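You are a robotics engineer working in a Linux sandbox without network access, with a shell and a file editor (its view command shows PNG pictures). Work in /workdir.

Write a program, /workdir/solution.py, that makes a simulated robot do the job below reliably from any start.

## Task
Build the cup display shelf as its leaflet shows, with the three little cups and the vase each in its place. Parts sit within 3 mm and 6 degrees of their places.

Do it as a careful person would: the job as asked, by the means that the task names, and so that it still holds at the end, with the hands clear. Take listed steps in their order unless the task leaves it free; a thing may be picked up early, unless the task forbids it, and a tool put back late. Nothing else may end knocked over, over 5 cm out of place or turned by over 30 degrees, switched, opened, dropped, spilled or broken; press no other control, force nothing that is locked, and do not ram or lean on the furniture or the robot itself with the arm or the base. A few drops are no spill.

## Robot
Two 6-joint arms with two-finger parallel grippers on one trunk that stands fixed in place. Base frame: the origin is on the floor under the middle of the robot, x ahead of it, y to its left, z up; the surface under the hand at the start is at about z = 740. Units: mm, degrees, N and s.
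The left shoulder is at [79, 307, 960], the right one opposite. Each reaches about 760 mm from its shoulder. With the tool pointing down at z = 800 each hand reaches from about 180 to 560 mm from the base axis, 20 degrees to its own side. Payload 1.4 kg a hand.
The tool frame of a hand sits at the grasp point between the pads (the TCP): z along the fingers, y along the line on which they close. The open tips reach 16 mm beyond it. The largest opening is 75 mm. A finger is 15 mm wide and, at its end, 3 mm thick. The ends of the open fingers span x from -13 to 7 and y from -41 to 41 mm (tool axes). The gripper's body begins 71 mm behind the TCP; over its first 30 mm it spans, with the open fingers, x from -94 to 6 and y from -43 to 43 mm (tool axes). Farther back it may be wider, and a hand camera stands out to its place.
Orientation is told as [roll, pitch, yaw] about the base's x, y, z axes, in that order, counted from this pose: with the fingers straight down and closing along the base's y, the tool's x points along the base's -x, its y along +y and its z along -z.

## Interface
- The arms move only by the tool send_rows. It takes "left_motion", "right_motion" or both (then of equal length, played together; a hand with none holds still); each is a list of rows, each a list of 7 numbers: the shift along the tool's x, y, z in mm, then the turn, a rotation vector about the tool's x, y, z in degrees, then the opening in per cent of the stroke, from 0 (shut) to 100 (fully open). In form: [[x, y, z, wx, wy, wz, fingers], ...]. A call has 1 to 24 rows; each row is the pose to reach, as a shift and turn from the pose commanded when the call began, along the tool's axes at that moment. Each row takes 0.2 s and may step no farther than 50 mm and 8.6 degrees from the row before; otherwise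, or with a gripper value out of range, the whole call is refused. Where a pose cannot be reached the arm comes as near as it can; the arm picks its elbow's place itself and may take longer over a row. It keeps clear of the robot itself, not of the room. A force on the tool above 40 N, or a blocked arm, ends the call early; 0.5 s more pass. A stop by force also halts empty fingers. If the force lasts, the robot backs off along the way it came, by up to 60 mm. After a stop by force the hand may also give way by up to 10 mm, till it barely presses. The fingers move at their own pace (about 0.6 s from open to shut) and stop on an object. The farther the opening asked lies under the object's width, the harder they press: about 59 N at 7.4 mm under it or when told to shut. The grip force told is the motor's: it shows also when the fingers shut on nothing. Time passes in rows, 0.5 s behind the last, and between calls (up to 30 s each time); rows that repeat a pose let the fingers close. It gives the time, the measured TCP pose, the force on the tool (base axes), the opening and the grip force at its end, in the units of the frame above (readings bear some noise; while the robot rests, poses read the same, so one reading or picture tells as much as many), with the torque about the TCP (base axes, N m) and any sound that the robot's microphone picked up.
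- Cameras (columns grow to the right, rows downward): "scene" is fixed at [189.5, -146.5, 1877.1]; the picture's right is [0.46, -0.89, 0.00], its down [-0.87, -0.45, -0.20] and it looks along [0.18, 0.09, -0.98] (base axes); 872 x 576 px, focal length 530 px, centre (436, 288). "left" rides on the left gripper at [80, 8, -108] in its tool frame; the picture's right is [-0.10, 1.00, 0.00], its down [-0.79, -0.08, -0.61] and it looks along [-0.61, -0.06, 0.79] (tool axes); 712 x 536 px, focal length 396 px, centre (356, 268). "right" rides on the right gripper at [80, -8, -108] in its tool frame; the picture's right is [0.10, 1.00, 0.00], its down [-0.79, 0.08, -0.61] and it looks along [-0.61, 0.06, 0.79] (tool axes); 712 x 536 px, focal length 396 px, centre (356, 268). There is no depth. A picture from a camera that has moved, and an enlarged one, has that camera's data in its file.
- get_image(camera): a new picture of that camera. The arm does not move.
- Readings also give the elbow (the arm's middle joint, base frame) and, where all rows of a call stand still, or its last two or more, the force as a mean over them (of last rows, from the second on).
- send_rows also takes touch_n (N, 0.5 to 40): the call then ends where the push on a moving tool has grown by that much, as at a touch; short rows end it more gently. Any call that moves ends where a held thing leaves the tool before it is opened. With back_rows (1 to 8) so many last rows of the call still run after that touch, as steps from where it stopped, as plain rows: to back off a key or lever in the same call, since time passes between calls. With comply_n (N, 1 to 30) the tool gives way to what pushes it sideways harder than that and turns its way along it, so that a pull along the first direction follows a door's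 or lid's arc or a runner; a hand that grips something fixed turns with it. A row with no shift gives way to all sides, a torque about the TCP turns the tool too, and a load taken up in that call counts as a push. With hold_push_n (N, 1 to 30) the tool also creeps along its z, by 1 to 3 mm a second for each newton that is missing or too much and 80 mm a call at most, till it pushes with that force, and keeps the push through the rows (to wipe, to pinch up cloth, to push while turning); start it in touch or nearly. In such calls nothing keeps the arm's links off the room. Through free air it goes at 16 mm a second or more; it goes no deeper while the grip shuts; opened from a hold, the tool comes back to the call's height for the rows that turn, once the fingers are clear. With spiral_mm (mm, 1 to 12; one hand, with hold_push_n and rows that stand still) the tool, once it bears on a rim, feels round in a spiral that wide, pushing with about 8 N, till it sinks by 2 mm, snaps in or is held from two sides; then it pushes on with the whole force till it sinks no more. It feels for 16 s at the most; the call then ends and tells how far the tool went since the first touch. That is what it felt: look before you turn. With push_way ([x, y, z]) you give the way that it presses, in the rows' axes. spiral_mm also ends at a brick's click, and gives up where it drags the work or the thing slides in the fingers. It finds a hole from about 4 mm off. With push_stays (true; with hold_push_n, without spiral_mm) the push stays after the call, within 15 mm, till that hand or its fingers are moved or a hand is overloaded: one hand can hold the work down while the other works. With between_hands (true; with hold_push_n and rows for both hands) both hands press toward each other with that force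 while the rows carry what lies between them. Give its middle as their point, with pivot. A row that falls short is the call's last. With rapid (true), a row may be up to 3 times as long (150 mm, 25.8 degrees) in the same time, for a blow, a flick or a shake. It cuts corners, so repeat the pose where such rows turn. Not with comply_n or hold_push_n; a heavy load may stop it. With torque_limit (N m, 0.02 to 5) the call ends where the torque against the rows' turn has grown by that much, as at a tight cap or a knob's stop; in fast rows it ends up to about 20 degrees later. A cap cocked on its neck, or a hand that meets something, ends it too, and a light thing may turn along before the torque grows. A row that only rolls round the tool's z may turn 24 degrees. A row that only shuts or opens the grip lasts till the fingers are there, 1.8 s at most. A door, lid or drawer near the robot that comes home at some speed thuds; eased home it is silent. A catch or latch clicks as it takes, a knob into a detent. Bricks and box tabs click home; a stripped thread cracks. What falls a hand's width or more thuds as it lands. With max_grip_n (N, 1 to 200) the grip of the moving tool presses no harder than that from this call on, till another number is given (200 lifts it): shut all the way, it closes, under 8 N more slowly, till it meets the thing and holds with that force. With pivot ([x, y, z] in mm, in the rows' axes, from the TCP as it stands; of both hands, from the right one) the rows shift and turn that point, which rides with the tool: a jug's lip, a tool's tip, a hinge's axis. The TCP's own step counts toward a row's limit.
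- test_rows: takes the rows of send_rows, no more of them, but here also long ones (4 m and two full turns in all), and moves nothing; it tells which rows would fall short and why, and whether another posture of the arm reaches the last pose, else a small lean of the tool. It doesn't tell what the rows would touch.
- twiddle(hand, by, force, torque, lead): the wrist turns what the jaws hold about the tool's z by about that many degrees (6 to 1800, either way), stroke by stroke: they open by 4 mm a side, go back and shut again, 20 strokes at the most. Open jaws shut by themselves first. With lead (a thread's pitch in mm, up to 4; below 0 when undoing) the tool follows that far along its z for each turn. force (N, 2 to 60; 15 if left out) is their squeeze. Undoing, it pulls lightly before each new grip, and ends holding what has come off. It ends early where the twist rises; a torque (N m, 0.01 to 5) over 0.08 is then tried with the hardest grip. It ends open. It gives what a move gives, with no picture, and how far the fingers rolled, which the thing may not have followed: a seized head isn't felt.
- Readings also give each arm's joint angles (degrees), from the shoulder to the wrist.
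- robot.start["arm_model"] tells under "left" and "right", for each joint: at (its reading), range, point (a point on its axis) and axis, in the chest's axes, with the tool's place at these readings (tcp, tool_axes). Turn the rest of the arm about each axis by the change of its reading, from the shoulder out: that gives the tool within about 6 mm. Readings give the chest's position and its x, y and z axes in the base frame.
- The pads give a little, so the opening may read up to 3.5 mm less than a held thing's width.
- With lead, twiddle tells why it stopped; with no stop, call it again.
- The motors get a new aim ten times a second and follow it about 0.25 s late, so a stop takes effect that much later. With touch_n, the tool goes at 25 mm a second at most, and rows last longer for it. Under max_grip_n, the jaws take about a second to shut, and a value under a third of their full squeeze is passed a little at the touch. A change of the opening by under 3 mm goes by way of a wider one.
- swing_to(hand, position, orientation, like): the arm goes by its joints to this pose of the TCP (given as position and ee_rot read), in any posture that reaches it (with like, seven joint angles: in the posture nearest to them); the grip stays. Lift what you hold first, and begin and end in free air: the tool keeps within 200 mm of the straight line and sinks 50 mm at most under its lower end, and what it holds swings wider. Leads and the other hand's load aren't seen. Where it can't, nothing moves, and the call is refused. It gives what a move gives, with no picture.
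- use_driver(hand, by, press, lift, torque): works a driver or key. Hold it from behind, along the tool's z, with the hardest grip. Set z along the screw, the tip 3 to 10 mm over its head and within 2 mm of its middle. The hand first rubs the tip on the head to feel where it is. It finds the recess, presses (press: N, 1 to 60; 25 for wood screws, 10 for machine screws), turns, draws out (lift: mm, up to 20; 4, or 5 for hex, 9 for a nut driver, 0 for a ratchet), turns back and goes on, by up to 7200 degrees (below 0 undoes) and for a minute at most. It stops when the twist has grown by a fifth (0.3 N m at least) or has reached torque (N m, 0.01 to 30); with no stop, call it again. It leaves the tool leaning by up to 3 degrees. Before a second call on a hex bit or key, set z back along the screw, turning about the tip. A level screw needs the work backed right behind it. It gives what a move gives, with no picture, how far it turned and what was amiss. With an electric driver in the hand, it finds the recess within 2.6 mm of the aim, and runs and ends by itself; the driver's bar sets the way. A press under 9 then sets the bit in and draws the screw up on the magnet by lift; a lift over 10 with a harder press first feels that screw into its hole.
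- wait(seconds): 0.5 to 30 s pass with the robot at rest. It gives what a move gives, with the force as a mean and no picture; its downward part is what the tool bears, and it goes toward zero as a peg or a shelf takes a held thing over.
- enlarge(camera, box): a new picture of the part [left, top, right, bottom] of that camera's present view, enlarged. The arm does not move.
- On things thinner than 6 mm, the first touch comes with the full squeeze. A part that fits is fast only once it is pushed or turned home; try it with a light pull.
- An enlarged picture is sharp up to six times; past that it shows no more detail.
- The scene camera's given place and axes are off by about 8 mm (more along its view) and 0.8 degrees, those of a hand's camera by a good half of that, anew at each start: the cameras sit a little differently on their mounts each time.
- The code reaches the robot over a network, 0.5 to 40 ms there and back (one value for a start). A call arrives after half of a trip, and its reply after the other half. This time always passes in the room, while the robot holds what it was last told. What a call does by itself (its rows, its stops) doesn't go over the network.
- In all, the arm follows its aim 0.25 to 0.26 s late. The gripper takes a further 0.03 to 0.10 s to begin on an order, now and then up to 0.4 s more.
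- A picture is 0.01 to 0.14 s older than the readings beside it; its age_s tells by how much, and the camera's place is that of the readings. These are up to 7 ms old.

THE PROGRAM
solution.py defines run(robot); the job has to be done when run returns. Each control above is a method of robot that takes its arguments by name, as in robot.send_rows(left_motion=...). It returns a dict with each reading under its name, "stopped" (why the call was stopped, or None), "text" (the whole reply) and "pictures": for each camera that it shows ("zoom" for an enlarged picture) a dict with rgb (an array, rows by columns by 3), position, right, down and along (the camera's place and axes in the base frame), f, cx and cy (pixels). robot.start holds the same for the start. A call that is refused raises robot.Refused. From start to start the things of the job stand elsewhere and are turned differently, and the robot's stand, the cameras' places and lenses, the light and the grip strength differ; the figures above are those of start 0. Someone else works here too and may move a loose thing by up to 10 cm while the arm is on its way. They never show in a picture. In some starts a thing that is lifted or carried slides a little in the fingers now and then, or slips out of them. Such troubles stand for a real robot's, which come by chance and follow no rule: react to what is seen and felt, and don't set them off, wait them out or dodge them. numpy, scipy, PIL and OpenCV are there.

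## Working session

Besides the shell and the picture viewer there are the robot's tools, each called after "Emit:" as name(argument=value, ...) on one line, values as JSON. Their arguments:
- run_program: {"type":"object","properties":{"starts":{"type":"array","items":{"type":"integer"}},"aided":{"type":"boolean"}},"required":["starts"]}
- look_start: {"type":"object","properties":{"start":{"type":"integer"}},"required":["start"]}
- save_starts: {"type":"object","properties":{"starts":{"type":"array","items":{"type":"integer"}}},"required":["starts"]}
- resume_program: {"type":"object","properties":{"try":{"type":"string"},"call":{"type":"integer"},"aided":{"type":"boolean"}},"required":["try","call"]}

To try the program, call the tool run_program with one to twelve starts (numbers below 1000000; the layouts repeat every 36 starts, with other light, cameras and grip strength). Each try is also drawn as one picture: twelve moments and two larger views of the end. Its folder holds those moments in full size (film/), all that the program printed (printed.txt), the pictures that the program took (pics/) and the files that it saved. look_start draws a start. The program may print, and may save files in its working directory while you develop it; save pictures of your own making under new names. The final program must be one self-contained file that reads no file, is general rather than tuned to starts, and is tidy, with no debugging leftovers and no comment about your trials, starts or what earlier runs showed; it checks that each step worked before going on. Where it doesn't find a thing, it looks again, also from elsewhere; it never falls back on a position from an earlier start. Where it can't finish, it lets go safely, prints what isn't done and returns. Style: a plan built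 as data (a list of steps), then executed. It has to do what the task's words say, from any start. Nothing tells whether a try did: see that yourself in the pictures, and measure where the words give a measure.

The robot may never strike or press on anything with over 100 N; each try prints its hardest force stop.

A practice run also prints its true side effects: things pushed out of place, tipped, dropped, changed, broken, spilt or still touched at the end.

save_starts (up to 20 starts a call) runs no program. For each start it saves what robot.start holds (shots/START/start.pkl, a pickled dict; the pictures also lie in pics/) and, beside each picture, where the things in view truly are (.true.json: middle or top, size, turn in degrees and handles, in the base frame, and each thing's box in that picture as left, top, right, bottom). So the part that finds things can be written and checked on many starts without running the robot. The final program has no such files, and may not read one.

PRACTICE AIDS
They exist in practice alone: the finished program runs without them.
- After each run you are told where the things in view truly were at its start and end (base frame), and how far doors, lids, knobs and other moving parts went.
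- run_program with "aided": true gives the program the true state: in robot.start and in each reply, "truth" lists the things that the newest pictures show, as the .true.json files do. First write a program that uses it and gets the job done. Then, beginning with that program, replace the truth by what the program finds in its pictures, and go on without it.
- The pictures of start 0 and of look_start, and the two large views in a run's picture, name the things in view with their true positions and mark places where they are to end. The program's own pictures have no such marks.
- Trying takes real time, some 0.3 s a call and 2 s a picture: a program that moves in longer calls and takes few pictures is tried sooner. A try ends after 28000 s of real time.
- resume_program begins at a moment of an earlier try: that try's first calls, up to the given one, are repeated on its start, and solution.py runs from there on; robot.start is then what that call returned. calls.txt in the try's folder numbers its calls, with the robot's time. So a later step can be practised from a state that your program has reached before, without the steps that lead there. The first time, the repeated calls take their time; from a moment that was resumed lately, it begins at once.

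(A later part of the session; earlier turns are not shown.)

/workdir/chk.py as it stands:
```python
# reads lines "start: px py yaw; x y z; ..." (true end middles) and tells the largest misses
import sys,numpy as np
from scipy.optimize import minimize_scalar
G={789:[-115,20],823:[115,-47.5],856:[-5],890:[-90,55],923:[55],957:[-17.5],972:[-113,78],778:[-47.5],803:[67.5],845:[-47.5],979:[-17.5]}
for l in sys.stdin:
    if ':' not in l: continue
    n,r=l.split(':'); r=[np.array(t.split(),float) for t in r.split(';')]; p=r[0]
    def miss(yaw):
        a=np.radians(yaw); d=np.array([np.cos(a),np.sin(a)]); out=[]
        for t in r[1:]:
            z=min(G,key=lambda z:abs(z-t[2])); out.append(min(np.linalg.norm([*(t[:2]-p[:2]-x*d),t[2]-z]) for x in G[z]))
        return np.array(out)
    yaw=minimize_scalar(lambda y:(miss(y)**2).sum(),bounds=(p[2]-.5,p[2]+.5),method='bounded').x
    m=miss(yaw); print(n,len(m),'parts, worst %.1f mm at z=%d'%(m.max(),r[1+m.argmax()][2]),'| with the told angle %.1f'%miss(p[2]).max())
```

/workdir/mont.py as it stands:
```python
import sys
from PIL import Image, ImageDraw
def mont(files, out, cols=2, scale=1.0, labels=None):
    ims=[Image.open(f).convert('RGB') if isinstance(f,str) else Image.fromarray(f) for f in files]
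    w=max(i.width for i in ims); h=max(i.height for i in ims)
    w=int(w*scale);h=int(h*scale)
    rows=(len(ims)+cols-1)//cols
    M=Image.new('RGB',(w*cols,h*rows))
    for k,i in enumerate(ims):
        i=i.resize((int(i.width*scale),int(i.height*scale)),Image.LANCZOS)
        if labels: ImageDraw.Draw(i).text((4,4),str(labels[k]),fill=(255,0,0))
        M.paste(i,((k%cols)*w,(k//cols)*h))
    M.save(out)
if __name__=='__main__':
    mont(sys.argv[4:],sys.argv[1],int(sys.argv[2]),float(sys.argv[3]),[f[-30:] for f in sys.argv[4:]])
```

View /tmp/m120.png

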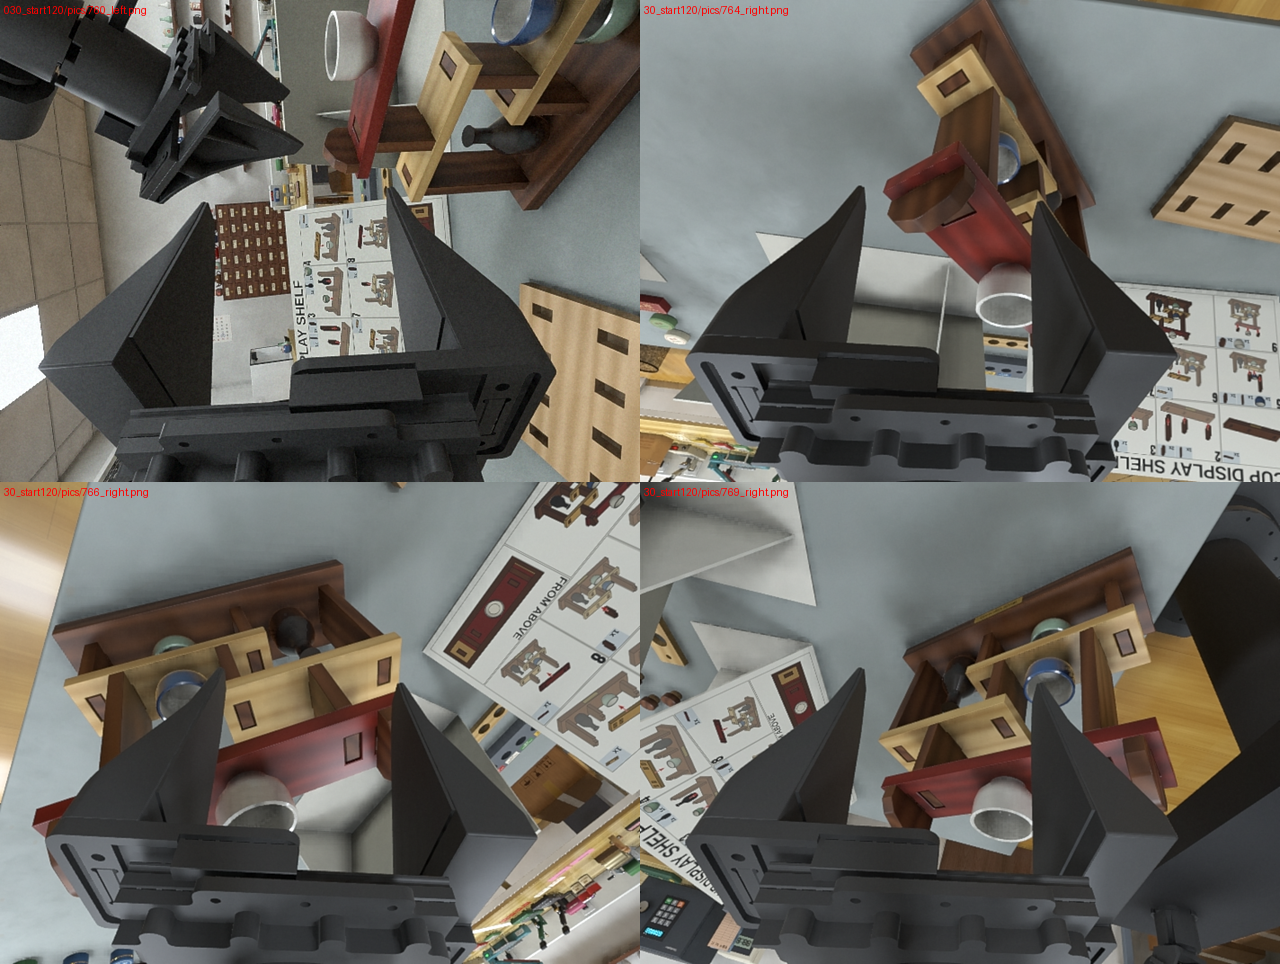

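Emit:
run_program(starts=[122,123,124,125,126,127,128,129,130,131,132,133])

```text
start 122: the program ran to its end; ended at 1597 s after 714 calls; force stops 0; side effects: none; picture: runs/031_start122/film.png
truly, at the start (base frame, mm): shelf plinth middle [408.0, -89.0, 751.0], turned -85.0 degrees; short upright middle [323.0, 304.0, 783.0], turned -96.0 degrees; short upright middle [318.0, 254.0, 783.0], turned -96.0 degrees; tall upright middle [402.0, 296.0, 817.0], turned -96.0 degrees; short upright middle [393.0, 196.0, 783.0], turned -96.0 degrees; tall upright middle [398.0, 246.0, 817.0], turned -96.0 degrees; short upright middle [388.0, 146.0, 783.0], turned -96.0 degrees; four-slot board middle [565.0, 105.0, 746.0], turned -112.0 degrees; three-slot board middle [556.0, -175.0, 746.0], turned -88.0 degrees; long top board middle [270.0, -315.0, 746.0], turned 90.0 degrees; end crest middle [271.0, -25.0, 760.0], turned -179.0 degrees; end crest middle [469.0, 194.0, 760.0], turned 11.0 degrees; thimble cup middle [442.0, -281.0, 756.0], turned -53.0 degrees; little vase middle [541.0, -464.0, 781.0], turned 35.0 degrees; thimble cup middle [353.0, -464.0, 756.0], turned 156.0 degrees; thimble cup middle [437.0, -413.0, 756.0], turned -34.0 degrees
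truly, at the end (base frame, mm): shelf plinth middle [408.0, -89.0, 751.0], turned -85.0 degrees; short upright middle [412.0, -144.0, 923.0], turned -84.0 degrees; short upright middle [406.0, -84.0, 856.0], turned -85.0 degrees; tall upright middle [418.0, -203.0, 823.0], turned 95.0 degrees; short upright middle [409.0, -109.0, 789.0], turned -85.0 degrees; tall upright middle [399.0, 1.0, 890.0], turned -85.0 degrees; short upright middle [397.0, 26.0, 789.0], turned -85.0 degrees; four-slot board middle [403.0, -42.0, 823.0], turned -85.0 degrees; three-slot board middle [412.0, -144.0, 890.0], turned 96.0 degrees; long top board middle [405.0, -71.0, 957.0], turned 95.0 degrees; end crest middle [397.0, 24.0, 972.0], turned -85.0 degrees; end crest middle [413.0, -166.0, 972.0], turned -85.0 degrees; thimble cup middle [403.0, -42.0, 778.0], turned -51.0 degrees; little vase middle [413.0, -156.0, 803.0], turned -60.0 degrees; thimble cup middle [403.0, -41.0, 845.0], turned -92.0 degrees; thimble cup middle [405.0, -71.0, 979.0], turned 53.0 degrees
The shelf is built.

start 123: the program ran to its end; ended at 2291 s after 1010 calls; force stops 0; side effects: none; picture: runs/031_start123/film.png
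truly, at the start (base frame, mm): shelf plinth middle [402.0, 63.0, 751.0], turned -96.0 degrees; short upright middle [267.0, 494.0, 783.0], turned -82.0 degrees; short upright middle [274.0, 444.0, 783.0], turned -82.0 degrees; tall upright middle [347.0, 505.0, 817.0], turned -82.0 degrees; short upright middle [360.0, 405.0, 783.0], turned -82.0 degrees; tall upright middle [353.0, 455.0, 817.0], turned -82.0 degrees; short upright middle [367.0, 356.0, 783.0], turned -82.0 degrees; four-slot board middle [536.0, 176.0, 746.0], turned -99.0 degrees; three-slot board middle [536.0, -80.0, 746.0], turned 94.0 degrees; long top board middle [280.0, 25.0, 746.0], turned -101.0 degrees; end crest middle [542.0, 380.0, 760.0], turned -38.0 degrees; end crest middle [282.0, 204.0, 760.0], turned 64.0 degrees; thimble cup middle [536.0, -413.0, 756.0], turned -14.0 degrees; little vase middle [390.0, -154.0, 781.0], turned -15.0 degrees; thimble cup middle [301.0, -191.0, 756.0], turned -97.0 degrees; thimble cup middle [462.0, -200.0, 756.0], turned -166.0 degrees
truly, at the end (base frame, mm): shelf plinth middle [402.0, 63.0, 751.0], turned -96.0 degrees; short upright middle [402.0, 68.0, 856.0], turned -97.0 degrees; short upright middle [396.0, 9.0, 923.0], turned 84.0 degrees; tall upright middle [413.0, 152.0, 890.0], turned 83.0 degrees; short upright middle [400.0, 43.0, 789.0], turned -96.0 degrees; tall upright middle [389.0, -51.0, 823.0], turned 84.0 degrees; short upright middle [415.0, 177.0, 789.0], turned -96.0 degrees; four-slot board middle [407.0, 110.0, 823.0], turned -97.0 degrees; three-slot board middle [395.0, 8.0, 890.0], turned 84.0 degrees; long top board middle [404.0, 80.0, 957.0], turned 83.0 degrees; end crest middle [393.0, -15.0, 972.0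], turned 83.0 degrees; end crest middle [416.0, 175.0, 972.0], turned 85.0 degrees; thimble cup middle [407.0, 110.0, 778.0], turned 19.0 degrees; little vase middle [395.0, -2.0, 803.0], turned 102.0 degrees; thimble cup middle [407.0, 110.0, 845.0], turned -70.0 degrees; thimble cup middle [403.0, 80.0, 979.0], turned -108.0 degrees
low middle upright: the shelf needed another look
green cup: it does not lie as it did
green cup: there is no way to grip it as it lies
green cup: there is no way to grip it as it lies
green cup: it is hard to get at from this side
green cup: the shelf needed another look
right crest: there is no way to grip it as it lies
The shelf is built.

start 124: the program ran to its end; ended at 1473 s after 649 calls; force stops 0; side effects: none; picture: runs/031_start124/film.png
truly, at the start (base frame, mm): shelf plinth middle [497.0, -65.0, 751.0], turned -86.0 degrees; short upright middle [456.0, 320.0, 783.0], turned -103.0 degrees; short upright middle [445.0, 271.0, 783.0], turned -103.0 degrees; tall upright middle [534.0, 302.0, 817.0], turned -103.0 degrees; short upright middle [512.0, 205.0, 783.0], turned -103.0 degrees; tall upright middle [523.0, 253.0, 817.0], turned -103.0 degrees; short upright middle [501.0, 156.0, 783.0], turned -103.0 degrees; four-slot board middle [623.0, -5.0, 746.0], turned -81.0 degrees; three-slot board middle [630.0, -262.0, 746.0], turned -113.0 degrees; long top board middle [441.0, -272.0, 746.0], turned -179.0 degrees; end crest middle [538.0, 442.0, 760.0], turned -88.0 degrees; end crest middle [363.0, -60.0, 760.0], turned 37.0 degrees; thimble cup middle [342.0, -172.0, 756.0], turned 176.0 degrees; little vase middle [401.0, -339.0, 781.0], turned -173.0 degrees; thimble cup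 middle [577.0, -457.0, 756.0], turned -20.0 degrees; thimble cup middle [427.0, -432.0, 756.0], turned 85.0 degrees
truly, at the end (base frame, mm): shelf plinth middle [497.0, -65.0, 751.0], turned -86.0 degrees; short upright middle [500.0, -121.0, 923.0], turned -87.0 degrees; short upright middle [498.0, -86.0, 789.0], turned -86.0 degrees; tall upright middle [492.0, 24.0, 890.0], turned 94.0 degrees; short upright middle [496.0, -60.0, 856.0], turned -87.0 degrees; tall upright middle [504.0, -180.0, 823.0], turned -86.0 degrees; short upright middle [490.0, 49.0, 789.0], turned -86.0 degrees; four-slot board middle [494.0, -18.0, 823.0], turned -87.0 degrees; three-slot board middle [500.0, -121.0, 890.0], turned -86.0 degrees; long top board middle [496.0, -49.0, 957.0], turned -87.0 degrees; end crest middle [490.0, 46.0, 972.0], turned 93.0 degrees; end crest middle [501.0, -144.0, 972.0], turned 93.0 degrees; thimble cup middle [494.0, -18.0, 778.0], turned 156.0 degrees; little vase middle [501.0, -133.0, 803.0], turned 53.0 degrees; thimble cup middle [493.0, -18.0, 845.0], turned 36.0 degrees; thimble cup middle [496.0, -48.0, 979.0], turned 6.0 degrees
blue cup: there is no way to grip it as it lies
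The shelf is built.

start 125: the program ran to its end; ended at 1632 s after 750 calls; force stops 0; side effects: none; picture: runs/031_start125/film.png
truly, at the start (base frame, mm): shelf plinth middle [465.0, -65.0, 751.0], turned -77.0 degrees; short upright middle [416.0, 304.0, 783.0], turned -91.0 degrees; short upright middle [415.0, 254.0, 783.0], turned -91.0 degrees; tall upright middle [496.0, 303.0, 817.0], turned -91.0 degrees; short upright middle [494.0, 203.0, 783.0], turned -91.0 degrees; tall upright middle [495.0, 253.0, 817.0], turned -91.0 degrees; short upright middle [494.0, 153.0, 783.0], turned -91.0 degrees; four-slot board middle [607.0, 113.0, 746.0], turned -100.0 degrees; three-slot board middle [588.0, -154.0, 746.0], turned -92.0 degrees; long top board middle [453.0, -578.0, 746.0], turned 148.0 degrees; end crest middle [621.0, 263.0, 760.0], turned -115.0 degrees; end crest middle [306.0, 100.0, 760.0], turned 83.0 degrees; thimble cup middle [327.0, -166.0, 756.0], turned -163.0 degrees; little vase middle [363.0, -279.0, 781.0], turned 109.0 degrees; thimble cup middle [481.0, -331.0, 756.0], turned -3.0 degrees; thimble cup middle [552.0, -350.0, 756.0], turned 111.0 degrees
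truly, at the end (base frame, mm): shelf plinth middle [453.0, -26.0, 751.0], turned -78.0 degrees; short upright middle [464.0, -80.0, 923.0], turned -77.0 degrees; short upright middle [457.0, -46.0, 789.0], turned -78.0 degrees; tall upright middle [478.0, -139.0, 823.0], turned -78.0 degrees; short upright middle [451.0, -22.0, 856.0], turned -78.0 degrees; tall upright middle [433.0, 62.0, 890.0], turned -78.0 degrees; short upright middle [428.0, 86.0, 789.0], turned -77.0 degrees; four-slot board middle [442.0, 20.0, 823.0], turned -78.0 degrees; three-slot board middle [464.0, -81.0, 890.0], turned 103.0 degrees; long top board middle [448.0, -9.0, 957.0], turned -77.0 degrees; end crest middle [427.0, 83.0, 972.0], turned -78.0 degrees; end crest middle [469.0, -102.0, 972.0], turned 103.0 degrees; thimble cup middle [442.0, 20.0, 778.0], turned 150.0 degrees; little vase middle [466.0, -92.0, 803.0], turned -36.0 degrees; thimble cup middle [441.0, 20.0, 845.0], turned -16.0 degrees; thimble cup middle [447.0, -8.0, 979.0], turned -125.0 degrees
low left upright: its support has been moved
white cup: stopped in row 10 (right hand): the held thing left the tool; the commanded pose is now the measured one
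white cup: out of reach
The shelf is built.

start 126: the program ran to its end; ended at 1380 s after 687 calls; force stops 0; side effects: none; picture: runs/031_start126/film.png
truly, at the start (base frame, mm): shelf plinth middle [416.0, 86.0, 751.0], turned -93.0 degrees; short upright middle [388.0, 528.0, 783.0], turned -113.0 degrees; short upright middle [369.0, 482.0, 783.0], turned -113.0 degrees; tall upright middle [462.0, 497.0, 817.0], turned -113.0 degrees; short upright middle [423.0, 405.0, 783.0], turned -113.0 degrees; tall upright middle [443.0, 451.0, 817.0], turned -113.0 degrees; short upright middle [404.0, 359.0, 783.0], turned -113.0 degrees; four-slot board middle [579.0, 152.0, 746.0], turned 169.0 degrees; three-slot board middle [550.0, -96.0, 746.0], turned -119.0 degrees; long top board middle [362.0, -217.0, 746.0], turned -86.0 degrees; end crest middle [551.0, 331.0, 760.0], turned -176.0 degrees; end crest middle [539.0, 477.0, 760.0], turned 163.0 degrees; thimble cup middle [293.0, 93.0, 756.0], turned 24.0 degrees; little vase middle [613.0, -369.0, 781.0], turned -82.0 degrees; thimble cup middle [464.0, -309.0, 756.0], turned 17.0 degrees; thimble cup middle [584.0, -247.0, 756.0], turned -119.0 degrees
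truly, at the end (base frame, mm): shelf plinth middle [416.0, 86.0, 751.0], turned -93.0 degrees; short upright middle [415.0, 66.0, 789.0], turned -93.0 degrees; short upright middle [414.0, 31.0, 923.0], turned -93.0 degrees; tall upright middle [421.0, 176.0, 890.0], turned -92.0 degrees; short upright middle [417.0, 91.0, 856.0], turned -93.0 degrees; tall upright middle [410.0, -28.0, 823.0], turned 87.0 degrees; short upright middle [422.0, 201.0, 789.0], turned -93.0 degrees; four-slot board middle [419.0, 134.0, 823.0], turned -93.0 degrees; three-slot board middle [414.0, 31.0, 890.0], turned -93.0 degrees; long top board middle [417.0, 104.0, 957.0], turned -93.0 degrees; end crest middle [413.0, 8.0, 972.0], turned -93.0 degrees; end crest middle [422.0, 199.0, 972.0], turned 88.0 degrees; thimble cup middle [418.0, 134.0, 778.0], turned 139.0 degrees; little vase middle [413.0, 18.0, 803.0], turned -151.0 degrees; thimble cup middle [419.0, 133.0, 845.0], turned 28.0 degrees; thimble cup middle [418.0, 104.0, 979.0], turned -135.0 degrees
white cup: it is hard to get at from this side
The shelf is built.

start 127: the program ran to its end; ended at 1405 s after 685 calls; force stops 0; side effects: none; picture: runs/031_start127/film.png
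truly, at the start (base frame, mm): shelf plinth middle [327.0, -91.0, 751.0], turned 92.0 degrees; short upright middle [435.0, 275.0, 783.0], turned -90.0 degrees; short upright middle [435.0, 225.0, 783.0], turned -90.0 degrees; tall upright middle [515.0, 275.0, 817.0], turned -90.0 degrees; short upright middle [515.0, 175.0, 783.0], turned -90.0 degrees; tall upright middle [515.0, 225.0, 817.0], turned -90.0 degrees; short upright middle [515.0, 125.0, 783.0], turned -90.0 degrees; four-slot board middle [537.0, -10.0, 746.0], turned -85.0 degrees; three-slot board middle [568.0, -198.0, 746.0], turned -81.0 degrees; long top board middle [351.0, -514.0, 746.0], turned 67.0 degrees; end crest middle [584.0, 319.0, 760.0], turned 178.0 degrees; end crest middle [598.0, 153.0, 760.0], turned 69.0 degrees; thimble cup middle [501.0, -534.0, 756.0], turned 107.0 degrees; little vase middle [439.0, -101.0, 781.0], turned 155.0 degrees; thimble cup middle [473.0, -284.0, 756.0], turned -27.0 degrees; thimble cup middle [554.0, -409.0, 756.0], turned 172.0 degrees
truly, at the end (base frame, mm): shelf plinth middle [327.0, -91.0, 751.0], turned 92.0 degrees; short upright middle [326.0, -96.0, 856.0], turned -88.0 degrees; short upright middle [326.0, -71.0, 789.0], turned -88.0 degrees; tall upright middle [329.0, -181.0, 890.0], turned -89.0 degrees; short upright middle [325.0, -36.0, 923.0], turned -89.0 degrees; tall upright middle [323.0, 24.0, 823.0], turned -88.0 degrees; short upright middle [330.0, -206.0, 789.0], turned -88.0 degrees; four-slot board middle [328.0, -138.0, 823.0], turned -88.0 degrees; three-slot board middle [325.0, -36.0, 890.0], turned -88.0 degrees; long top board middle [327.0, -108.0, 957.0], turned 91.0 degrees; end crest middle [325.0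, -13.0, 972.0], turned 91.0 degrees; end crest middle [330.0, -204.0, 972.0], turned -89.0 degrees; thimble cup middle [327.0, -138.0, 778.0], turned -169.0 degrees; little vase middle [324.0, -24.0, 803.0], turned -41.0 degrees; thimble cup middle [327.0, -137.0, 845.0], turned 141.0 degrees; thimble cup middle [327.0, -109.0, 979.0], turned -136.0 degrees
vase: it does not lie as it did
three-slot board: stopped in row 9 (right hand): the held thing left the tool; the commanded pose is now the measured one
The shelf is built.

start 128: the program ran to its end; ended at 1373 s after 711 calls; force stops 0; side effects: none; picture: runs/031_start128/film.png
truly, at the start (base frame, mm): shelf plinth middle [461.0, 20.0, 751.0], turned 97.0 degrees; short upright middle [429.0, 389.0, 783.0], turned -75.0 degrees; short upright middle [441.0, 341.0, 783.0], turned -75.0 degrees; tall upright middle [506.0, 410.0, 817.0], turned -75.0 degrees; short upright middle [532.0, 314.0, 783.0], turned -75.0 degrees; tall upright middle [519.0, 362.0, 817.0], turned -75.0 degrees; short upright middle [545.0, 265.0, 783.0], turned -75.0 degrees; four-slot board middle [658.0, 135.0, 746.0], turned -89.0 degrees; three-slot board middle [577.0, -70.0, 746.0], turned -79.0 degrees; long top board middle [424.0, -334.0, 746.0], turned -35.0 degrees; end crest middle [472.0, 522.0, 760.0], turned -45.0 degrees; end crest middle [636.0, 446.0, 760.0], turned -78.0 degrees; thimble cup middle [415.0, -200.0, 756.0], turned -121.0 degrees; little vase middle [660.0, -422.0, 781.0], turned 84.0 degrees; thimble cup middle [357.0, -26.0, 756.0], turned -109.0 degrees; thimble cup middle [604.0, -266.0, 756.0], turned -84.0 degrees
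truly, at the end (base frame, mm): shelf plinth middle [461.0, 20.0, 751.0], turned 97.0 degrees; short upright middle [462.0, 15.0, 856.0], turned -83.0 degrees; short upright middle [458.0, 40.0, 789.0], turned -83.0 degrees; tall upright middle [447.0, 134.0, 823.0], turned -83.0 degrees; short upright middle [454.0, 74.0, 923.0], turned -83.0 degrees; tall upright middle [471.0, -69.0, 890.0], turned -84.0 degrees; short upright middle [474.0, -94.0, 789.0], turned -83.0 degrees; four-slot board middle [467.0, -27.0, 823.0], turned -83.0 degrees; three-slot board middle [454.0, 74.0, 890.0], turned -83.0 degrees; long top board middle [462.0, 3.0, 957.0], turned -83.0 degrees; end crest middle [474.0, -92.0, 972.0], turned 97.0 degrees; end crest middle [451.0, 98.0, 972.0], turned -83.0 degrees; thimble cup middle [467.0, -27.0, 845.0], turned -170.0 degrees; thimble cup middle [461.0, 3.0, 979.0], turned -50.0 degrees; little tea tin middle [400.0, -705.0, 753.0], turned -120.0 degrees
The shelf is built.

start 129: the program ran to its end; ended at 1495 s after 715 calls; force stops 0; side effects: none; picture: runs/031_start129/film.png
truly, at the start (base frame, mm): shelf plinth middle [462.0, 20.0, 751.0], turned -90.0 degrees; short upright middle [435.0, 425.0, 783.0], turned -90.0 degrees; short upright middle [435.0, 375.0, 783.0], turned -90.0 degrees; tall upright middle [515.0, 425.0, 817.0], turned -90.0 degrees; short upright middle [515.0, 325.0, 783.0], turned -90.0 degrees; tall upright middle [515.0, 375.0, 817.0], turned -90.0 degrees; short upright middle [515.0, 275.0, 783.0], turned -90.0 degrees; four-slot board middle [558.0, 136.0, 746.0], turned -87.0 degrees; three-slot board middle [589.0, -75.0, 746.0], turned 87.0 degrees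; long top board middle [391.0, -301.0, 746.0], turned -89.0 degrees; end crest middle [607.0, 437.0, 760.0], turned 28.0 degrees; end crest middle [351.0, 271.0, 760.0], turned -162.0 degrees; thimble cup middle [327.0, 77.0, 756.0], turned -50.0 degrees; little vase middle [604.0, -410.0, 781.0], turned 120.0 degrees; thimble cup middle [479.0, -298.0, 756.0], turned 105.0 degrees; thimble cup middle [324.0, -59.0, 756.0], turned -115.0 degrees
truly, at the end (base frame, mm): shelf plinth middle [462.0, 20.0, 751.0], turned -90.0 degrees; short upright middle [462.0, -35.0, 923.0], turned -90.0 degrees; short upright middle [462.0, 0.0, 789.0], turned -90.0 degrees; tall upright middle [462.0, 110.0, 890.0], turned -90.0 degrees; short upright middle [462.0, 26.0, 856.0], turned -90.0 degrees; tall upright middle [462.0, -95.0, 823.0], turned 90.0 degrees; short upright middle [462.0, 135.0, 789.0], turned -90.0 degrees; four-slot board middle [463.0, 68.0, 823.0], turned -90.0 degrees; three-slot board middle [462.0, -35.0, 890.0], turned 90.0 degrees; long top board middle [462.0, 38.0, 957.0], turned -90.0 degrees; end crest middle [462.0, -57.0, 972.0], turned -90.0 degrees; end crest middle [462.0, 133.0, 972.0], turned -91.0 degrees; thimble cup middle [461.0, 67.0, 778.0], turned 4.0 degrees; little vase middle [463.0, -47.0, 803.0], turned 81.0 degrees; thimble cup middle [462.0, 68.0, 845.0], turned 80.0 degrees; thimble cup middle [462.0, 37.0, 979.0], turned -80.0 degrees
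The shelf is built.

start 130: the program ran to its end; ended at 1231 s after 597 calls; force stops 0; side effects: none; picture: runs/031_start130/film.png
truly, at the start (base frame, mm): shelf plinth middle [425.0, 95.0, 751.0], turned 11.0 degrees; short upright middle [385.0, 425.0, 783.0], turned -90.0 degrees; short upright middle [385.0, 375.0, 783.0], turned -90.0 degrees; tall upright middle [465.0, 425.0, 817.0], turned -90.0 degrees; short upright middle [465.0, 325.0, 783.0], turned -90.0 degrees; tall upright middle [465.0, 375.0, 817.0], turned -90.0 degrees; short upright middle [465.0, 275.0, 783.0], turned -90.0 degrees; four-slot board middle [572.0, 323.0, 746.0], turned -81.0 degrees; three-slot board middle [478.0, -144.0, 746.0], turned -131.0 degrees; long top board middle [300.0, -238.0, 746.0], turned -90.0 degrees; end crest middle [281.0, 218.0, 760.0], turned 124.0 degrees; end crest middle [503.0, 522.0, 760.0], turned -70.0 degrees; thimble cup middle [538.0, -343.0, 756.0], turned -77.0 degrees; little vase middle [396.0, -282.0, 781.0], turned 43.0 degrees; thimble cup middle [399.0, -425.0, 756.0], turned 171.0 degrees; thimble cup middle [320.0, -57.0, 756.0], turned 14.0 degrees
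truly, at the end (base frame, mm): shelf plinth middle [425.0, 95.0, 751.0], turned 11.0 degrees; short upright middle [445.0, 98.0, 789.0], turned -169.0 degrees; short upright middle [479.0, 105.0, 923.0], turned -169.0 degrees; tall upright middle [337.0, 77.0, 890.0], turned -169.0 degrees; short upright middle [420.0, 94.0, 856.0], turned -169.0 degrees; tall upright middle [538.0, 117.0, 823.0], turned -168.0 degrees; short upright middle [312.0, 72.0, 789.0], turned -169.0 degrees; four-slot board middle [379.0, 86.0, 823.0], turned -169.0 degrees; three-slot board middle [479.0, 106.0, 890.0], turned -169.0 degrees; long top board middle [408.0, 91.0, 957.0], turned 11.0 degrees; end crest middle [501.0, 109.0, 972.0], turned -169.0 degrees; end crest middle [313.0, 74.0, 972.0], turned -169.0 degrees; thimble cup middle [378.0, 85.0, 778.0], turned 20.0 degrees; little vase middle [491.0, 109.0, 803.0], turned 25.0 degrees; thimble cup middle [379.0, 84.0, 845.0], turned -137.0 degrees; thimble cup middle [408.0, 92.0, 979.0], turned 37.0 degrees
three-slot board: stopped in row 11 (left hand): the held thing left the tool; the commanded pose is now the measured one
top board: it does not lie as it did
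The shelf is built.

start 131: the program ran to its end; ended at 1478 s after 694 calls; force stops 0; side effects: none; picture: runs/031_start131/film.png
truly, at the start (base frame, mm): shelf plinth middle [477.0, -17.0, 751.0], turned -90.0 degrees; short upright middle [522.0, 428.0, 783.0], turned -84.0 degrees; short upright middle [527.0, 378.0, 783.0], turned -84.0 degrees; tall upright middle [602.0, 436.0, 817.0], turned -84.0 degrees; short upright middle [612.0, 337.0, 783.0], turned -84.0 degrees; tall upright middle [607.0, 387.0, 817.0], turned -84.0 degrees; short upright middle [617.0, 287.0, 783.0], turned -84.0 degrees; four-slot board middle [571.0, 119.0, 746.0], turned -86.0 degrees; three-slot board middle [581.0, -65.0, 746.0], turned -80.0 degrees; long top board middle [393.0, -358.0, 746.0], turned -114.0 degrees; end crest middle [402.0, 388.0, 760.0], turned -12.0 degrees; end crest middle [458.0, 222.0, 760.0], turned 98.0 degrees; thimble cup middle [310.0, 189.0, 756.0], turned -178.0 degrees; little vase middle [507.0, -457.0, 781.0], turned 160.0 degrees; thimble cup middle [513.0, -228.0, 756.0], turned 17.0 degrees; thimble cup middle [347.0, 7.0, 756.0], turned -52.0 degrees
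truly, at the end (base frame, mm): shelf plinth middle [477.0, -17.0, 751.0], turned -90.0 degrees; short upright middle [477.0, -12.0, 856.0], turned -90.0 degrees; short upright middle [478.0, 98.0, 789.0], turned 90.0 degrees; tall upright middle [478.0, 73.0, 890.0], turned -90.0 degrees; short upright middle [477.0, -72.0, 923.0], turned -90.0 degrees; tall upright middle [477.0, -132.0, 823.0], turned -90.0 degrees; short upright middle [477.0, -37.0, 789.0], turned -90.0 degrees; four-slot board middle [478.0, 30.0, 823.0], turned -90.0 degrees; three-slot board middle [477.0, -72.0, 890.0], turned -90.0 degrees; long top board middle [477.0, 1.0, 957.0], turned -90.0 degrees; end crest middle [477.0, 96.0, 972.0], turned -90.0 degrees; thimble cup middle [477.0, 30.0, 778.0], turned -83.0 degrees; little vase middle [476.0, -83.0, 803.0], turned -158.0 degrees; thimble cup middle [477.0, 31.0, 845.0], turned -8.0 degrees; thimble cup middle [477.0, 0.0, 979.0], turned -6.0 degrees; little tea tin middle [350.0, -705.0, 753.0], turned -120.0 degrees
top upright: the shelf needed another look
The shelf is built.

start 132: the program ran to its end; ended at 1290 s after 645 calls; force stops 0; side effects: none; picture: runs/031_start132/film.png
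truly, at the start (base frame, mm): shelf plinth middle [425.0, 90.0, 751.0], turned 99.0 degrees; short upright middle [400.0, 448.0, 783.0], turned -93.0 degrees; short upright middle [397.0, 398.0, 783.0], turned -93.0 degrees; tall upright middle [480.0, 444.0, 817.0], turned -93.0 degrees; short upright middle [474.0, 344.0, 783.0], turned -93.0 degrees; tall upright middle [477.0, 394.0, 817.0], turned -93.0 degrees; short upright middle [471.0, 294.0, 783.0], turned -93.0 degrees; four-slot board middle [589.0, 243.0, 746.0], turned -76.0 degrees; three-slot board middle [547.0, -19.0, 746.0], turned -90.0 degrees; long top board middle [419.0, -147.0, 746.0], turned 3.0 degrees; end crest middle [586.0, 432.0, 760.0], turned -147.0 degrees; end crest middle [312.0, 579.0, 760.0], turned -156.0 degrees; thimble cup middle [592.0, -287.0, 756.0], turned -22.0 degrees; little vase middle [641.0, -386.0, 781.0], turned 97.0 degrees; thimble cup middle [357.0, -261.0, 756.0], turned 12.0 degrees; thimble cup middle [296.0, 42.0, 756.0], turned -154.0 degrees
truly, at the end (base frame, mm): shelf plinth middle [425.0, 90.0, 751.0], turned 99.0 degrees; short upright middle [417.0, 145.0, 923.0], turned -80.0 degrees; short upright middle [427.0, 85.0, 856.0], turned 99.0 degrees; tall upright middle [440.0, 1.0, 890.0], turned 99.0 degrees; short upright middle [422.0, 110.0, 789.0], turned -81.0 degrees; tall upright middle [406.0, 203.0, 823.0], turned 100.0 degrees; short upright middle [444.0, -23.0, 789.0], turned 99.0 degrees; four-slot board middle [433.0, 43.0, 823.0], turned -81.0 degrees; three-slot board middle [417.0, 145.0, 890.0], turned -80.0 degrees; long top board middle [428.0, 73.0, 957.0], turned -81.0 degrees; end crest middle [414.0, 168.0,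 972.0], turned 99.0 degrees; end crest middle [443.0, -21.0, 972.0], turned 99.0 degrees; thimble cup middle [433.0, 44.0, 778.0], turned -20.0 degrees; little vase middle [414.0, 157.0, 803.0], turned 151.0 degrees; thimble cup middle [434.0, 43.0, 845.0], turned 107.0 degrees; thimble cup middle [428.0, 73.0, 979.0], turned -115.0 degrees
The shelf is built.

start 133: the program ran to its end; ended at 1531 s after 679 calls; force stops 0; side effects: none; picture: runs/031_start133/film.png
truly, at the start (base frame, mm): shelf plinth middle [350.0, -44.0, 751.0], turned -84.0 degrees; short upright middle [253.0, 359.0, 783.0], turned -87.0 degrees; short upright middle [256.0, 309.0, 783.0], turned -87.0 degrees; tall upright middle [333.0, 363.0, 817.0], turned -87.0 degrees; short upright middle [338.0, 263.0, 783.0], turned -87.0 degrees; tall upright middle [336.0, 313.0, 817.0], turned -87.0 degrees; short upright middle [341.0, 213.0, 783.0], turned -87.0 degrees; four-slot board middle [472.0, 77.0, 746.0], turned -77.0 degrees; three-slot board middle [473.0, -108.0, 746.0], turned -96.0 degrees; long top board middle [216.0, -271.0, 746.0], turned -105.0 degrees; end crest middle [457.0, 344.0, 760.0], turned -82.0 degrees; end crest middle [277.0, 166.0, 762.0], turned 51.0 degrees; thimble cup middle [502.0, -441.0, 756.0], turned 178.0 degrees; little vase middle [382.0, -463.0, 781.0], turned -91.0 degrees; thimble cup middle [356.0, -251.0, 756.0], turned 147.0 degrees; thimble cup middle [452.0, -276.0, 756.0], turned 65.0 degrees
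truly, at the end (base frame, mm): shelf plinth middle [350.0, -44.0, 751.0], turned -84.0 degrees; short upright middle [349.0, -39.0, 856.0], turned 95.0 degrees; short upright middle [355.0, -98.0, 923.0], turned 96.0 degrees; tall upright middle [341.0, 45.0, 890.0], turned 95.0 degrees; short upright middle [352.0, -63.0, 789.0], turned -84.0 degrees; tall upright middle [361.0, -158.0, 823.0], turned 95.0 degrees; short upright middle [339.0, 71.0, 789.0], turned -85.0 degrees; four-slot board middle [345.0, 3.0, 823.0], turned -84.0 degrees; three-slot board middle [355.0, -99.0, 890.0], turned 95.0 degrees; long top board middle [348.0, -27.0, 957.0], turned -84.0 degrees; end crest middle [358.0, -122.0, 972.0], turned 95.0 degrees; end crest middle [339.0, 68.0, 972.0], turned 96.0 degrees; thimble cup middle [345.0, 3.0, 778.0], turned 139.0 degrees; little vase middle [356.0, -111.0, 803.0], turned 156.0 degrees; thimble cup middle [346.0, 3.0, 845.0], turned 109.0 degrees; thimble cup middle [348.0, -27.0, 979.0], turned 51.0 degrees
The shelf is built.
```

```bash
cd /workdir && python chk.py <<'E'
122: 408 -89 -85; 412 -144 923; 406 -84 856; 418 -203 823; 409 -109 789; 399 1 890; 397 26 789; 403 -42 823; 412 -144 890; 405 -71 957; 397 24 972; 413 -166 972; 403 -42 778; 413 -156 803; 403 -41 845; 405 -71 979
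123: 402 63 -96; 402 68 856; 396 9 923; 413 152 890; 400 43 789; 389 -51 823; 415 177 789; 407 110 823; 395 8 890; 404 80 957; 393 -15 972; 416 175 972; 407 110 778; 395 -2 803; 407 110 845; 403 80 979
124: 497 -65 -86; 500 -121 923; 498 -86 789; 492 24 890; 496 -60 856; 504 -180 823; 490 49 789; 494 -18 823; 500 -121 890; 496 -49 957; 490 46 972; 501 -144 972; 494 -18 778; 501 -133 803; 493 -18 845; 496 -48 979
125: 453 -26 -78; 464 -80 923; 457 -46 789; 478 -139 823; 451 -22 856; 433 62 890; 428 86 789; 442 20 823; 464 -81 890; 448 -9 957; 427 83 972; 469 -102 972; 442 20 778; 466 -92 803; 441 20 845; 447 -8 979
126: 416 86 -93; 415 66 789; 414 31 923; 421 176 890; 417 91 856; 410 -28 823; 422 201 789; 419 134 823; 414 31 890; 417 104 957; 413 8 972; 422 199 972; 418 134 778; 413 18 803; 419 133 845; 418 104 979
127: 327 -91 92; 326 -96 856; 326 -71 789; 329 -181 890; 325 -36 923; 323 24 823; 330 -206 789; 328 -138 823; 325 -36 890; 327 -108 957; 325 -13 972; 330 -204 972; 327 -138 778; 324 -24 803; 327 -137 845; 327 -109 979
128: 461 20 97; 462 15 856; 458 40 789; 447 134 823; 454 74 923; 471 -69 890; 474 -94 789; 467 -27 823; 454 74 890; 462 3 957; 474 -92 972; 451 98 972; 467 -27 845; 461 3 979
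129: 462 20 -90; 462 -35 923; 462 0 789; 462 110 890; 462 26 856; 462 -95 823; 462 135 789; 463 68 823; 462 -35 890; 462 38 957; 462 -57 972; 462 133 972; 461 67 778; 463 -47 803; 462 68 845; 462 37 979
130: 425 95 11; 445 98 789; 479 105 923; 337 77 890; 420 94 856; 538 117 823; 312 72 789; 379 86 823; 479 106 890; 408 91 957; 501 109 972; 313 74 972; 378 85 778; 491 109 803; 379 84 845; 408 92 979
131: 477 -17 -90; 477 -12 856; 478 98 789; 478 73 890; 477 -72 923; 477 -132 823; 477 -37 789; 478 30 823; 477 -72 890; 477 1 957; 477 96 972; 477 30 778; 476 -83 803; 477 31 845; 477 0 979
132: 425 90 99; 417 145 923; 427 85 856; 440 1 890; 422 110 789; 406 203 823; 444 -23 789; 433 43 823; 417 145 890; 428 73 957; 414 168 972; 443 -21 972; 433 44 778; 414 157 803; 434 43 845; 428 73 979
133: 350 -44 -84; 349 -39 856; 355 -98 923; 341 45 890; 352 -63 789; 361 -158 823; 339 71 789; 345 3 823; 355 -99 890; 348 -27 957; 358 -122 972; 339 68 972; 345 3 778; 356 -111 803; 346 3 845; 348 -27 979
E
a=$(ls runs/031_start128/pics/*.png | sort -V | tail -3); b=$(ls runs/031_start131/pics/*.png | sort -V | tail -3); python mont.py /tmp/m2.png 3 0.8 $a $b
```

```text
122 15 parts, worst 2.1 mm at z=972 | with the told angle 1.9
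123 15 parts, worst 2.2 mm at z=803 | with the told angle 2.2
124 15 parts, worst 1.8 mm at z=972 | with the told angle 1.9
125 15 parts, worst 2.4 mm at z=979 | with the told angle 2.9
126 15 parts, worst 1.2 mm at z=979 | with the told angle 1.2
127 15 parts, worst 2.0 mm at z=845 | with the told angle 2.2
128 13 parts, worst 2.1 mm at z=979 | with the told angle 2.2
129 15 parts, worst 1.2 mm at z=823 | with the told angle 1.1
130 15 parts, worst 1.9 mm at z=845 | with the told angle 2.0
131 14 parts, worst 1.6 mm at z=803 | with the told angle 1.8
132 15 parts, worst 1.9 mm at z=972 | with the told angle 1.6
133 15 parts, worst 0.9 mm at z=789 | with the told angle 1.2
```

View /tmp/m2.png

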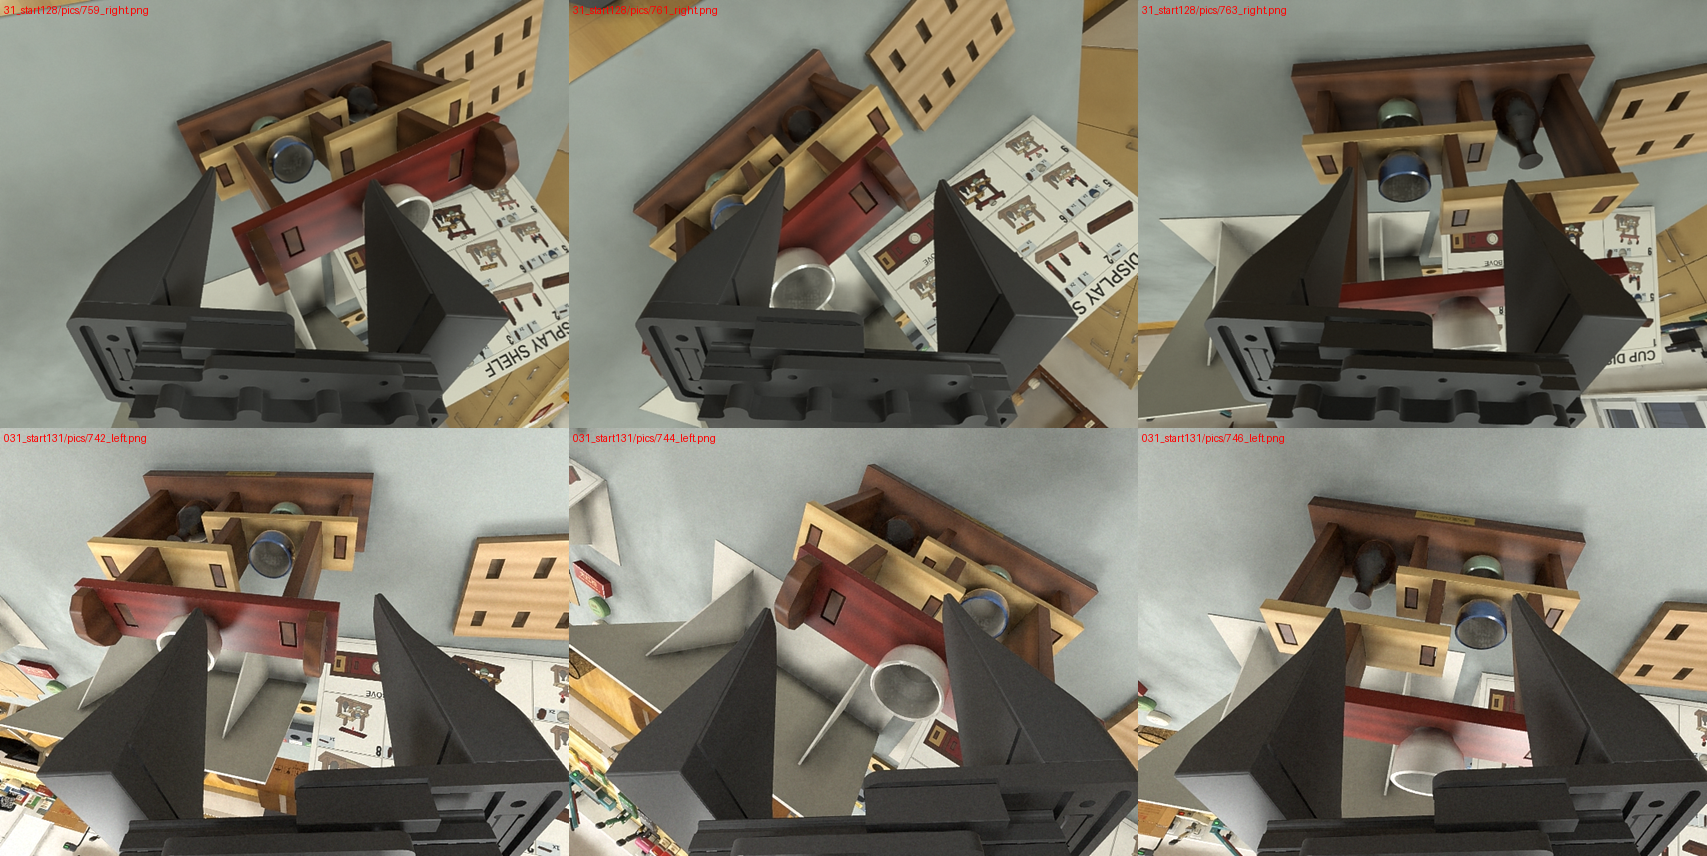

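```bash
cd /workdir && cat > ends.txt <<'E'
112: 469 -44 -95; 468 -64 789; 465 -99 923; 476 46 890; 470 -39 856; 460 -159 823; 478 71 789; 473 3 823; 465 -99 890; 470 -27 957; 477 69 972; 464 -121 972; 472 3 778; 463 -111 803; 472 4 845; 471 -27 979
113: 467 37 121; 469 33 856; 457 54 789; 514 -40 890; 438 83 923; 407 135 823; 527 -61 789; 492 -3 823; 438 83 890; 475 22 957; 425 102 972; 526 -59 972; 491 -4 778; 432 95 803; 491 -4 845; 476 22 979
114: 410 0 -90; 410 5 856; 410 -55 923; 410 -115 823; 410 -20 789; 409 90 890; 410 115 789; 410 48 823; 410 -55 890; 409 18 957; 409 -78 972; 409 114 972; 409 48 778; 411 -67 803; 410 49 845; 409 18 979
115: 404 -81 -87; 403 -76 856; 405 -101 789; 399 9 890; 406 -136 923; 410 -196 823; 398 34 789; 401 -33 823; 407 -136 890; 402 -63 957; 407 -158 972; 397 32 972; 402 -34 778; 408 -148 803; 400 -34 845; 402 -63 979
116: 486 -42 -88; 486 -36 856; 486 -62 789; 482 48 890; 489 -97 923; 490 -157 823; 481 73 789; 484 6 823; 488 -97 890; 486 -24 957; 481 71 972; 490 -120 972; 484 5 778; 488 -109 803; 484 6 845; 485 -24 979
117: 397 -32 -78; 408 -86 923; 402 -52 789; 379 56 890; 397 -27 856; 421 -145 823; 374 81 789; 388 14 823; 409 -86 890; 394 -15 957; 375 79 972; 413 -108 972; 388 15 778; 412 -97 803; 388 14 845; 394 -16 979
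118: 415 -19 -91; 413 -74 923; 414 -39 789; 416 71 890; 414 -13 856; 413 -134 823; 417 96 789; 415 29 823; 413 -74 890; 414 -1 957; 415 95 972; 412 -97 972; 416 30 778; 413 -86 803; 415 28 845; 414 0 979
119: 423 -55 92; 423 -60 856; 423 -35 789; 420 59 823; 422 0 923; 425 -145 890; 426 -170 789; 424 -103 823; 421 0 890; 423 -73 957; 425 -168 972; 421 23 972; 425 -103 778; 421 12 803; 423 -102 845; 424 -72 979
120: 449 -84 40; 445 -87 856; 464 -71 789; 380 -142 890; 491 -49 923; 537 -9 823; 413 -114 823; 491 -48 890; 436 -96 957; 509 -34 972; 363 -157 972; 413 -115 778; 501 -41 803; 413 -114 845; 435 -96 979
121: 458 -40 -87; 460 -95 923; 459 -59 789; 464 -154 823; 457 -34 856; 453 51 890; 452 75 789; 455 8 823; 460 -94 890; 456 -22 957; 451 74 972; 461 -118 972; 456 9 778; 461 -107 803; 455 8 845; 457 -22 979
122: 408 -89 -85; 412 -144 923; 406 -84 856; 418 -203 823; 409 -109 789; 399 1 890; 397 26 789; 403 -42 823; 412 -144 890; 405 -71 957; 397 24 972; 413 -166 972; 403 -42 778; 413 -156 803; 403 -41 845; 405 -71 979
123: 402 63 -96; 402 68 856; 396 9 923; 413 152 890; 400 43 789; 389 -51 823; 415 177 789; 407 110 823; 395 8 890; 404 80 957; 393 -15 972; 416 175 972; 407 110 778; 395 -2 803; 407 110 845; 403 80 979
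124: 497 -65 -86; 500 -121 923; 498 -86 789; 492 24 890; 496 -60 856; 504 -180 823; 490 49 789; 494 -18 823; 500 -121 890; 496 -49 957; 490 46 972; 501 -144 972; 494 -18 778; 501 -133 803; 493 -18 845; 496 -48 979
125: 453 -26 -78; 464 -80 923; 457 -46 789; 478 -139 823; 451 -22 856; 433 62 890; 428 86 789; 442 20 823; 464 -81 890; 448 -9 957; 427 83 972; 469 -102 972; 442 20 778; 466 -92 803; 441 20 845; 447 -8 979
126: 416 86 -93; 415 66 789; 414 31 923; 421 176 890; 417 91 856; 410 -28 823; 422 201 789; 419 134 823; 414 31 890; 417 104 957; 413 8 972; 422 199 972; 418 134 778; 413 18 803; 419 133 845; 418 104 979
127: 327 -91 92; 326 -96 856; 326 -71 789; 329 -181 890; 325 -36 923; 323 24 823; 330 -206 789; 328 -138 823; 325 -36 890; 327 -108 957; 325 -13 972; 330 -204 972; 327 -138 778; 324 -24 803; 327 -137 845; 327 -109 979
128: 461 20 97; 462 15 856; 458 40 789; 447 134 823; 454 74 923; 471 -69 890; 474 -94 789; 467 -27 823; 454 74 890; 462 3 957; 474 -92 972; 451 98 972; 467 -27 845; 461 3 979
129: 462 20 -90; 462 -35 923; 462 0 789; 462 110 890; 462 26 856; 462 -95 823; 462 135 789; 463 68 823; 462 -35 890; 462 38 957; 462 -57 972; 462 133 972; 461 67 778; 463 -47 803; 462 68 845; 462 37 979
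130: 425 95 11; 445 98 789; 479 105 923; 337 77 890; 420 94 856; 538 117 823; 312 72 789; 379 86 823; 479 106 890; 408 91 957; 501 109 972; 313 74 972; 378 85 778; 491 109 803; 379 84 845; 408 92 979
131: 477 -17 -90; 477 -12 856; 478 98 789; 478 73 890; 477 -72 923; 477 -132 823; 477 -37 789; 478 30 823; 477 -72 890; 477 1 957; 477 96 972; 477 30 778; 476 -83 803; 477 31 845; 477 0 979
132: 425 90 99; 417 145 923; 427 85 856; 440 1 890; 422 110 789; 406 203 823; 444 -23 789; 433 43 823; 417 145 890; 428 73 957; 414 168 972; 443 -21 972; 433 44 778; 414 157 803; 434 43 845; 428 73 979
133: 350 -44 -84; 349 -39 856; 355 -98 923; 341 45 890; 352 -63 789; 361 -158 823; 339 71 789; 345 3 823; 355 -99 890; 348 -27 957; 358 -122 972; 339 68 972; 345 3 778; 356 -111 803; 346 3 845; 348 -27 979
E
cat > chk2.py <<'E'
import sys,numpy as np,collections
np.set_printoptions(precision=2,suppress=True)
G={789:[-115,20],823:[115,-47.5],856:[-5],890:[-90,55],923:[55],957:[-17.5],972:[-113,78],778:[-47.5],803:[67.5],845:[-47.5],979:[-17.5]}
E=collections.defaultdict(list)
for l in open(sys.argv[1]):
    n,r=l.split(':'); r=[np.array(t.split(),float) for t in r.split(';')]; p=r[0]
    a=np.radians(p[2]); R=np.array([[np.cos(a),np.sin(a)],[-np.sin(a),np.cos(a)]])
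    P=[]
    for t in r[1:]:
        z=min(G,key=lambda z:abs(z-t[2])); u=R@(t[:2]-p[:2]); x=min(G[z],key=lambda x:abs(x-u[0])); P.append(((z,x),u-(x,0)))
    # the plinth's own frame, refined by the parts that sit directly in its slots and the told values
    low=[(k[1],e) for k,e in P if k in((789,-115),(789,20),(823,115))]
    A=[[1,0,0],[0,1,0],[0,0,100]];b=[0,0,0];w=[1,1,.29/.5]
    for x,e in low: A+=[[1,0,0],[0,1,x]];b+=[e[0],e[1]];w+=[.75,.75]
    w=np.array(w); s=np.linalg.lstsq(np.array(A)*w[:,None],np.array(b)*w,rcond=None)[0]
    D={k:e-(s[0],s[1]+s[2]*k[1]) for k,e in P}
    for k,e in D.items(): E[k].append(e)
    if (979,-17.5) in D: E['white-board'].append(D[979,-17.5]-D[957,-17.5])
    E['blue-board'].append(D[845,-47.5]-D[823,-47.5])
for k,e in E.items():
    e=np.array(e); print(k,len(e),'mean',e.mean(0),'rms',np.sqrt((e**2).mean(0)),'max %.1f'%np.linalg.norm(e,axis=1).max())
E
python chk2.py ends.txt
```

```text
(789, 20) 22 mean [ 0.04 -0.09] rms [0.26 0.3 ] max 0.6
(923, 55) 22 mean [-0.01 -0.19] rms [0.35 0.64] max 1.3
(890, -90) 22 mean [-0.01 -0.01] rms [0.34 0.45] max 1.0
(856, -5) 22 mean [-0.14 -0.17] rms [0.45 0.67] max 1.4
(823, 115) 22 mean [-0.06  0.05] rms [0.33 0.14] max 0.8
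(789, -115) 21 mean [-0.01  0.03] rms [0.23 0.2 ] max 0.5
(823, -47.5) 22 mean [ 0.04 -0.04] rms [0.43 0.47] max 1.1
(890, 55) 22 mean [ 0.13 -0.08] rms [0.38 0.59] max 1.2
(957, -17.5) 22 mean [-0.02 -0.22] rms [0.48 0.72] max 1.3
(972, -113) 22 mean [-0.03 -0.19] rms [0.58 0.93] max 2.1
(972, 78) 21 mean [-0.07 -0.29] rms [0.58 1.04] max 2.2
(778, -47.5) 21 mean [-0.   -0.16] rms [0.59 0.62] max 1.5
(803, 67.5) 21 mean [-0.33 -0.03] rms [0.7  0.75] max 2.2
(845, -47.5) 22 mean [ 0.04 -0.25] rms [0.63 0.88] max 1.9
(979, -17.5) 22 mean [-0.08 -0.18] rms [0.71 0.81] max 2.5
white-board 22 mean [-0.06  0.04] rms [0.65 0.67] max 1.4
blue-board 22 mean [ 0.   -0.21] rms [0.65 0.85] max 2.0
```

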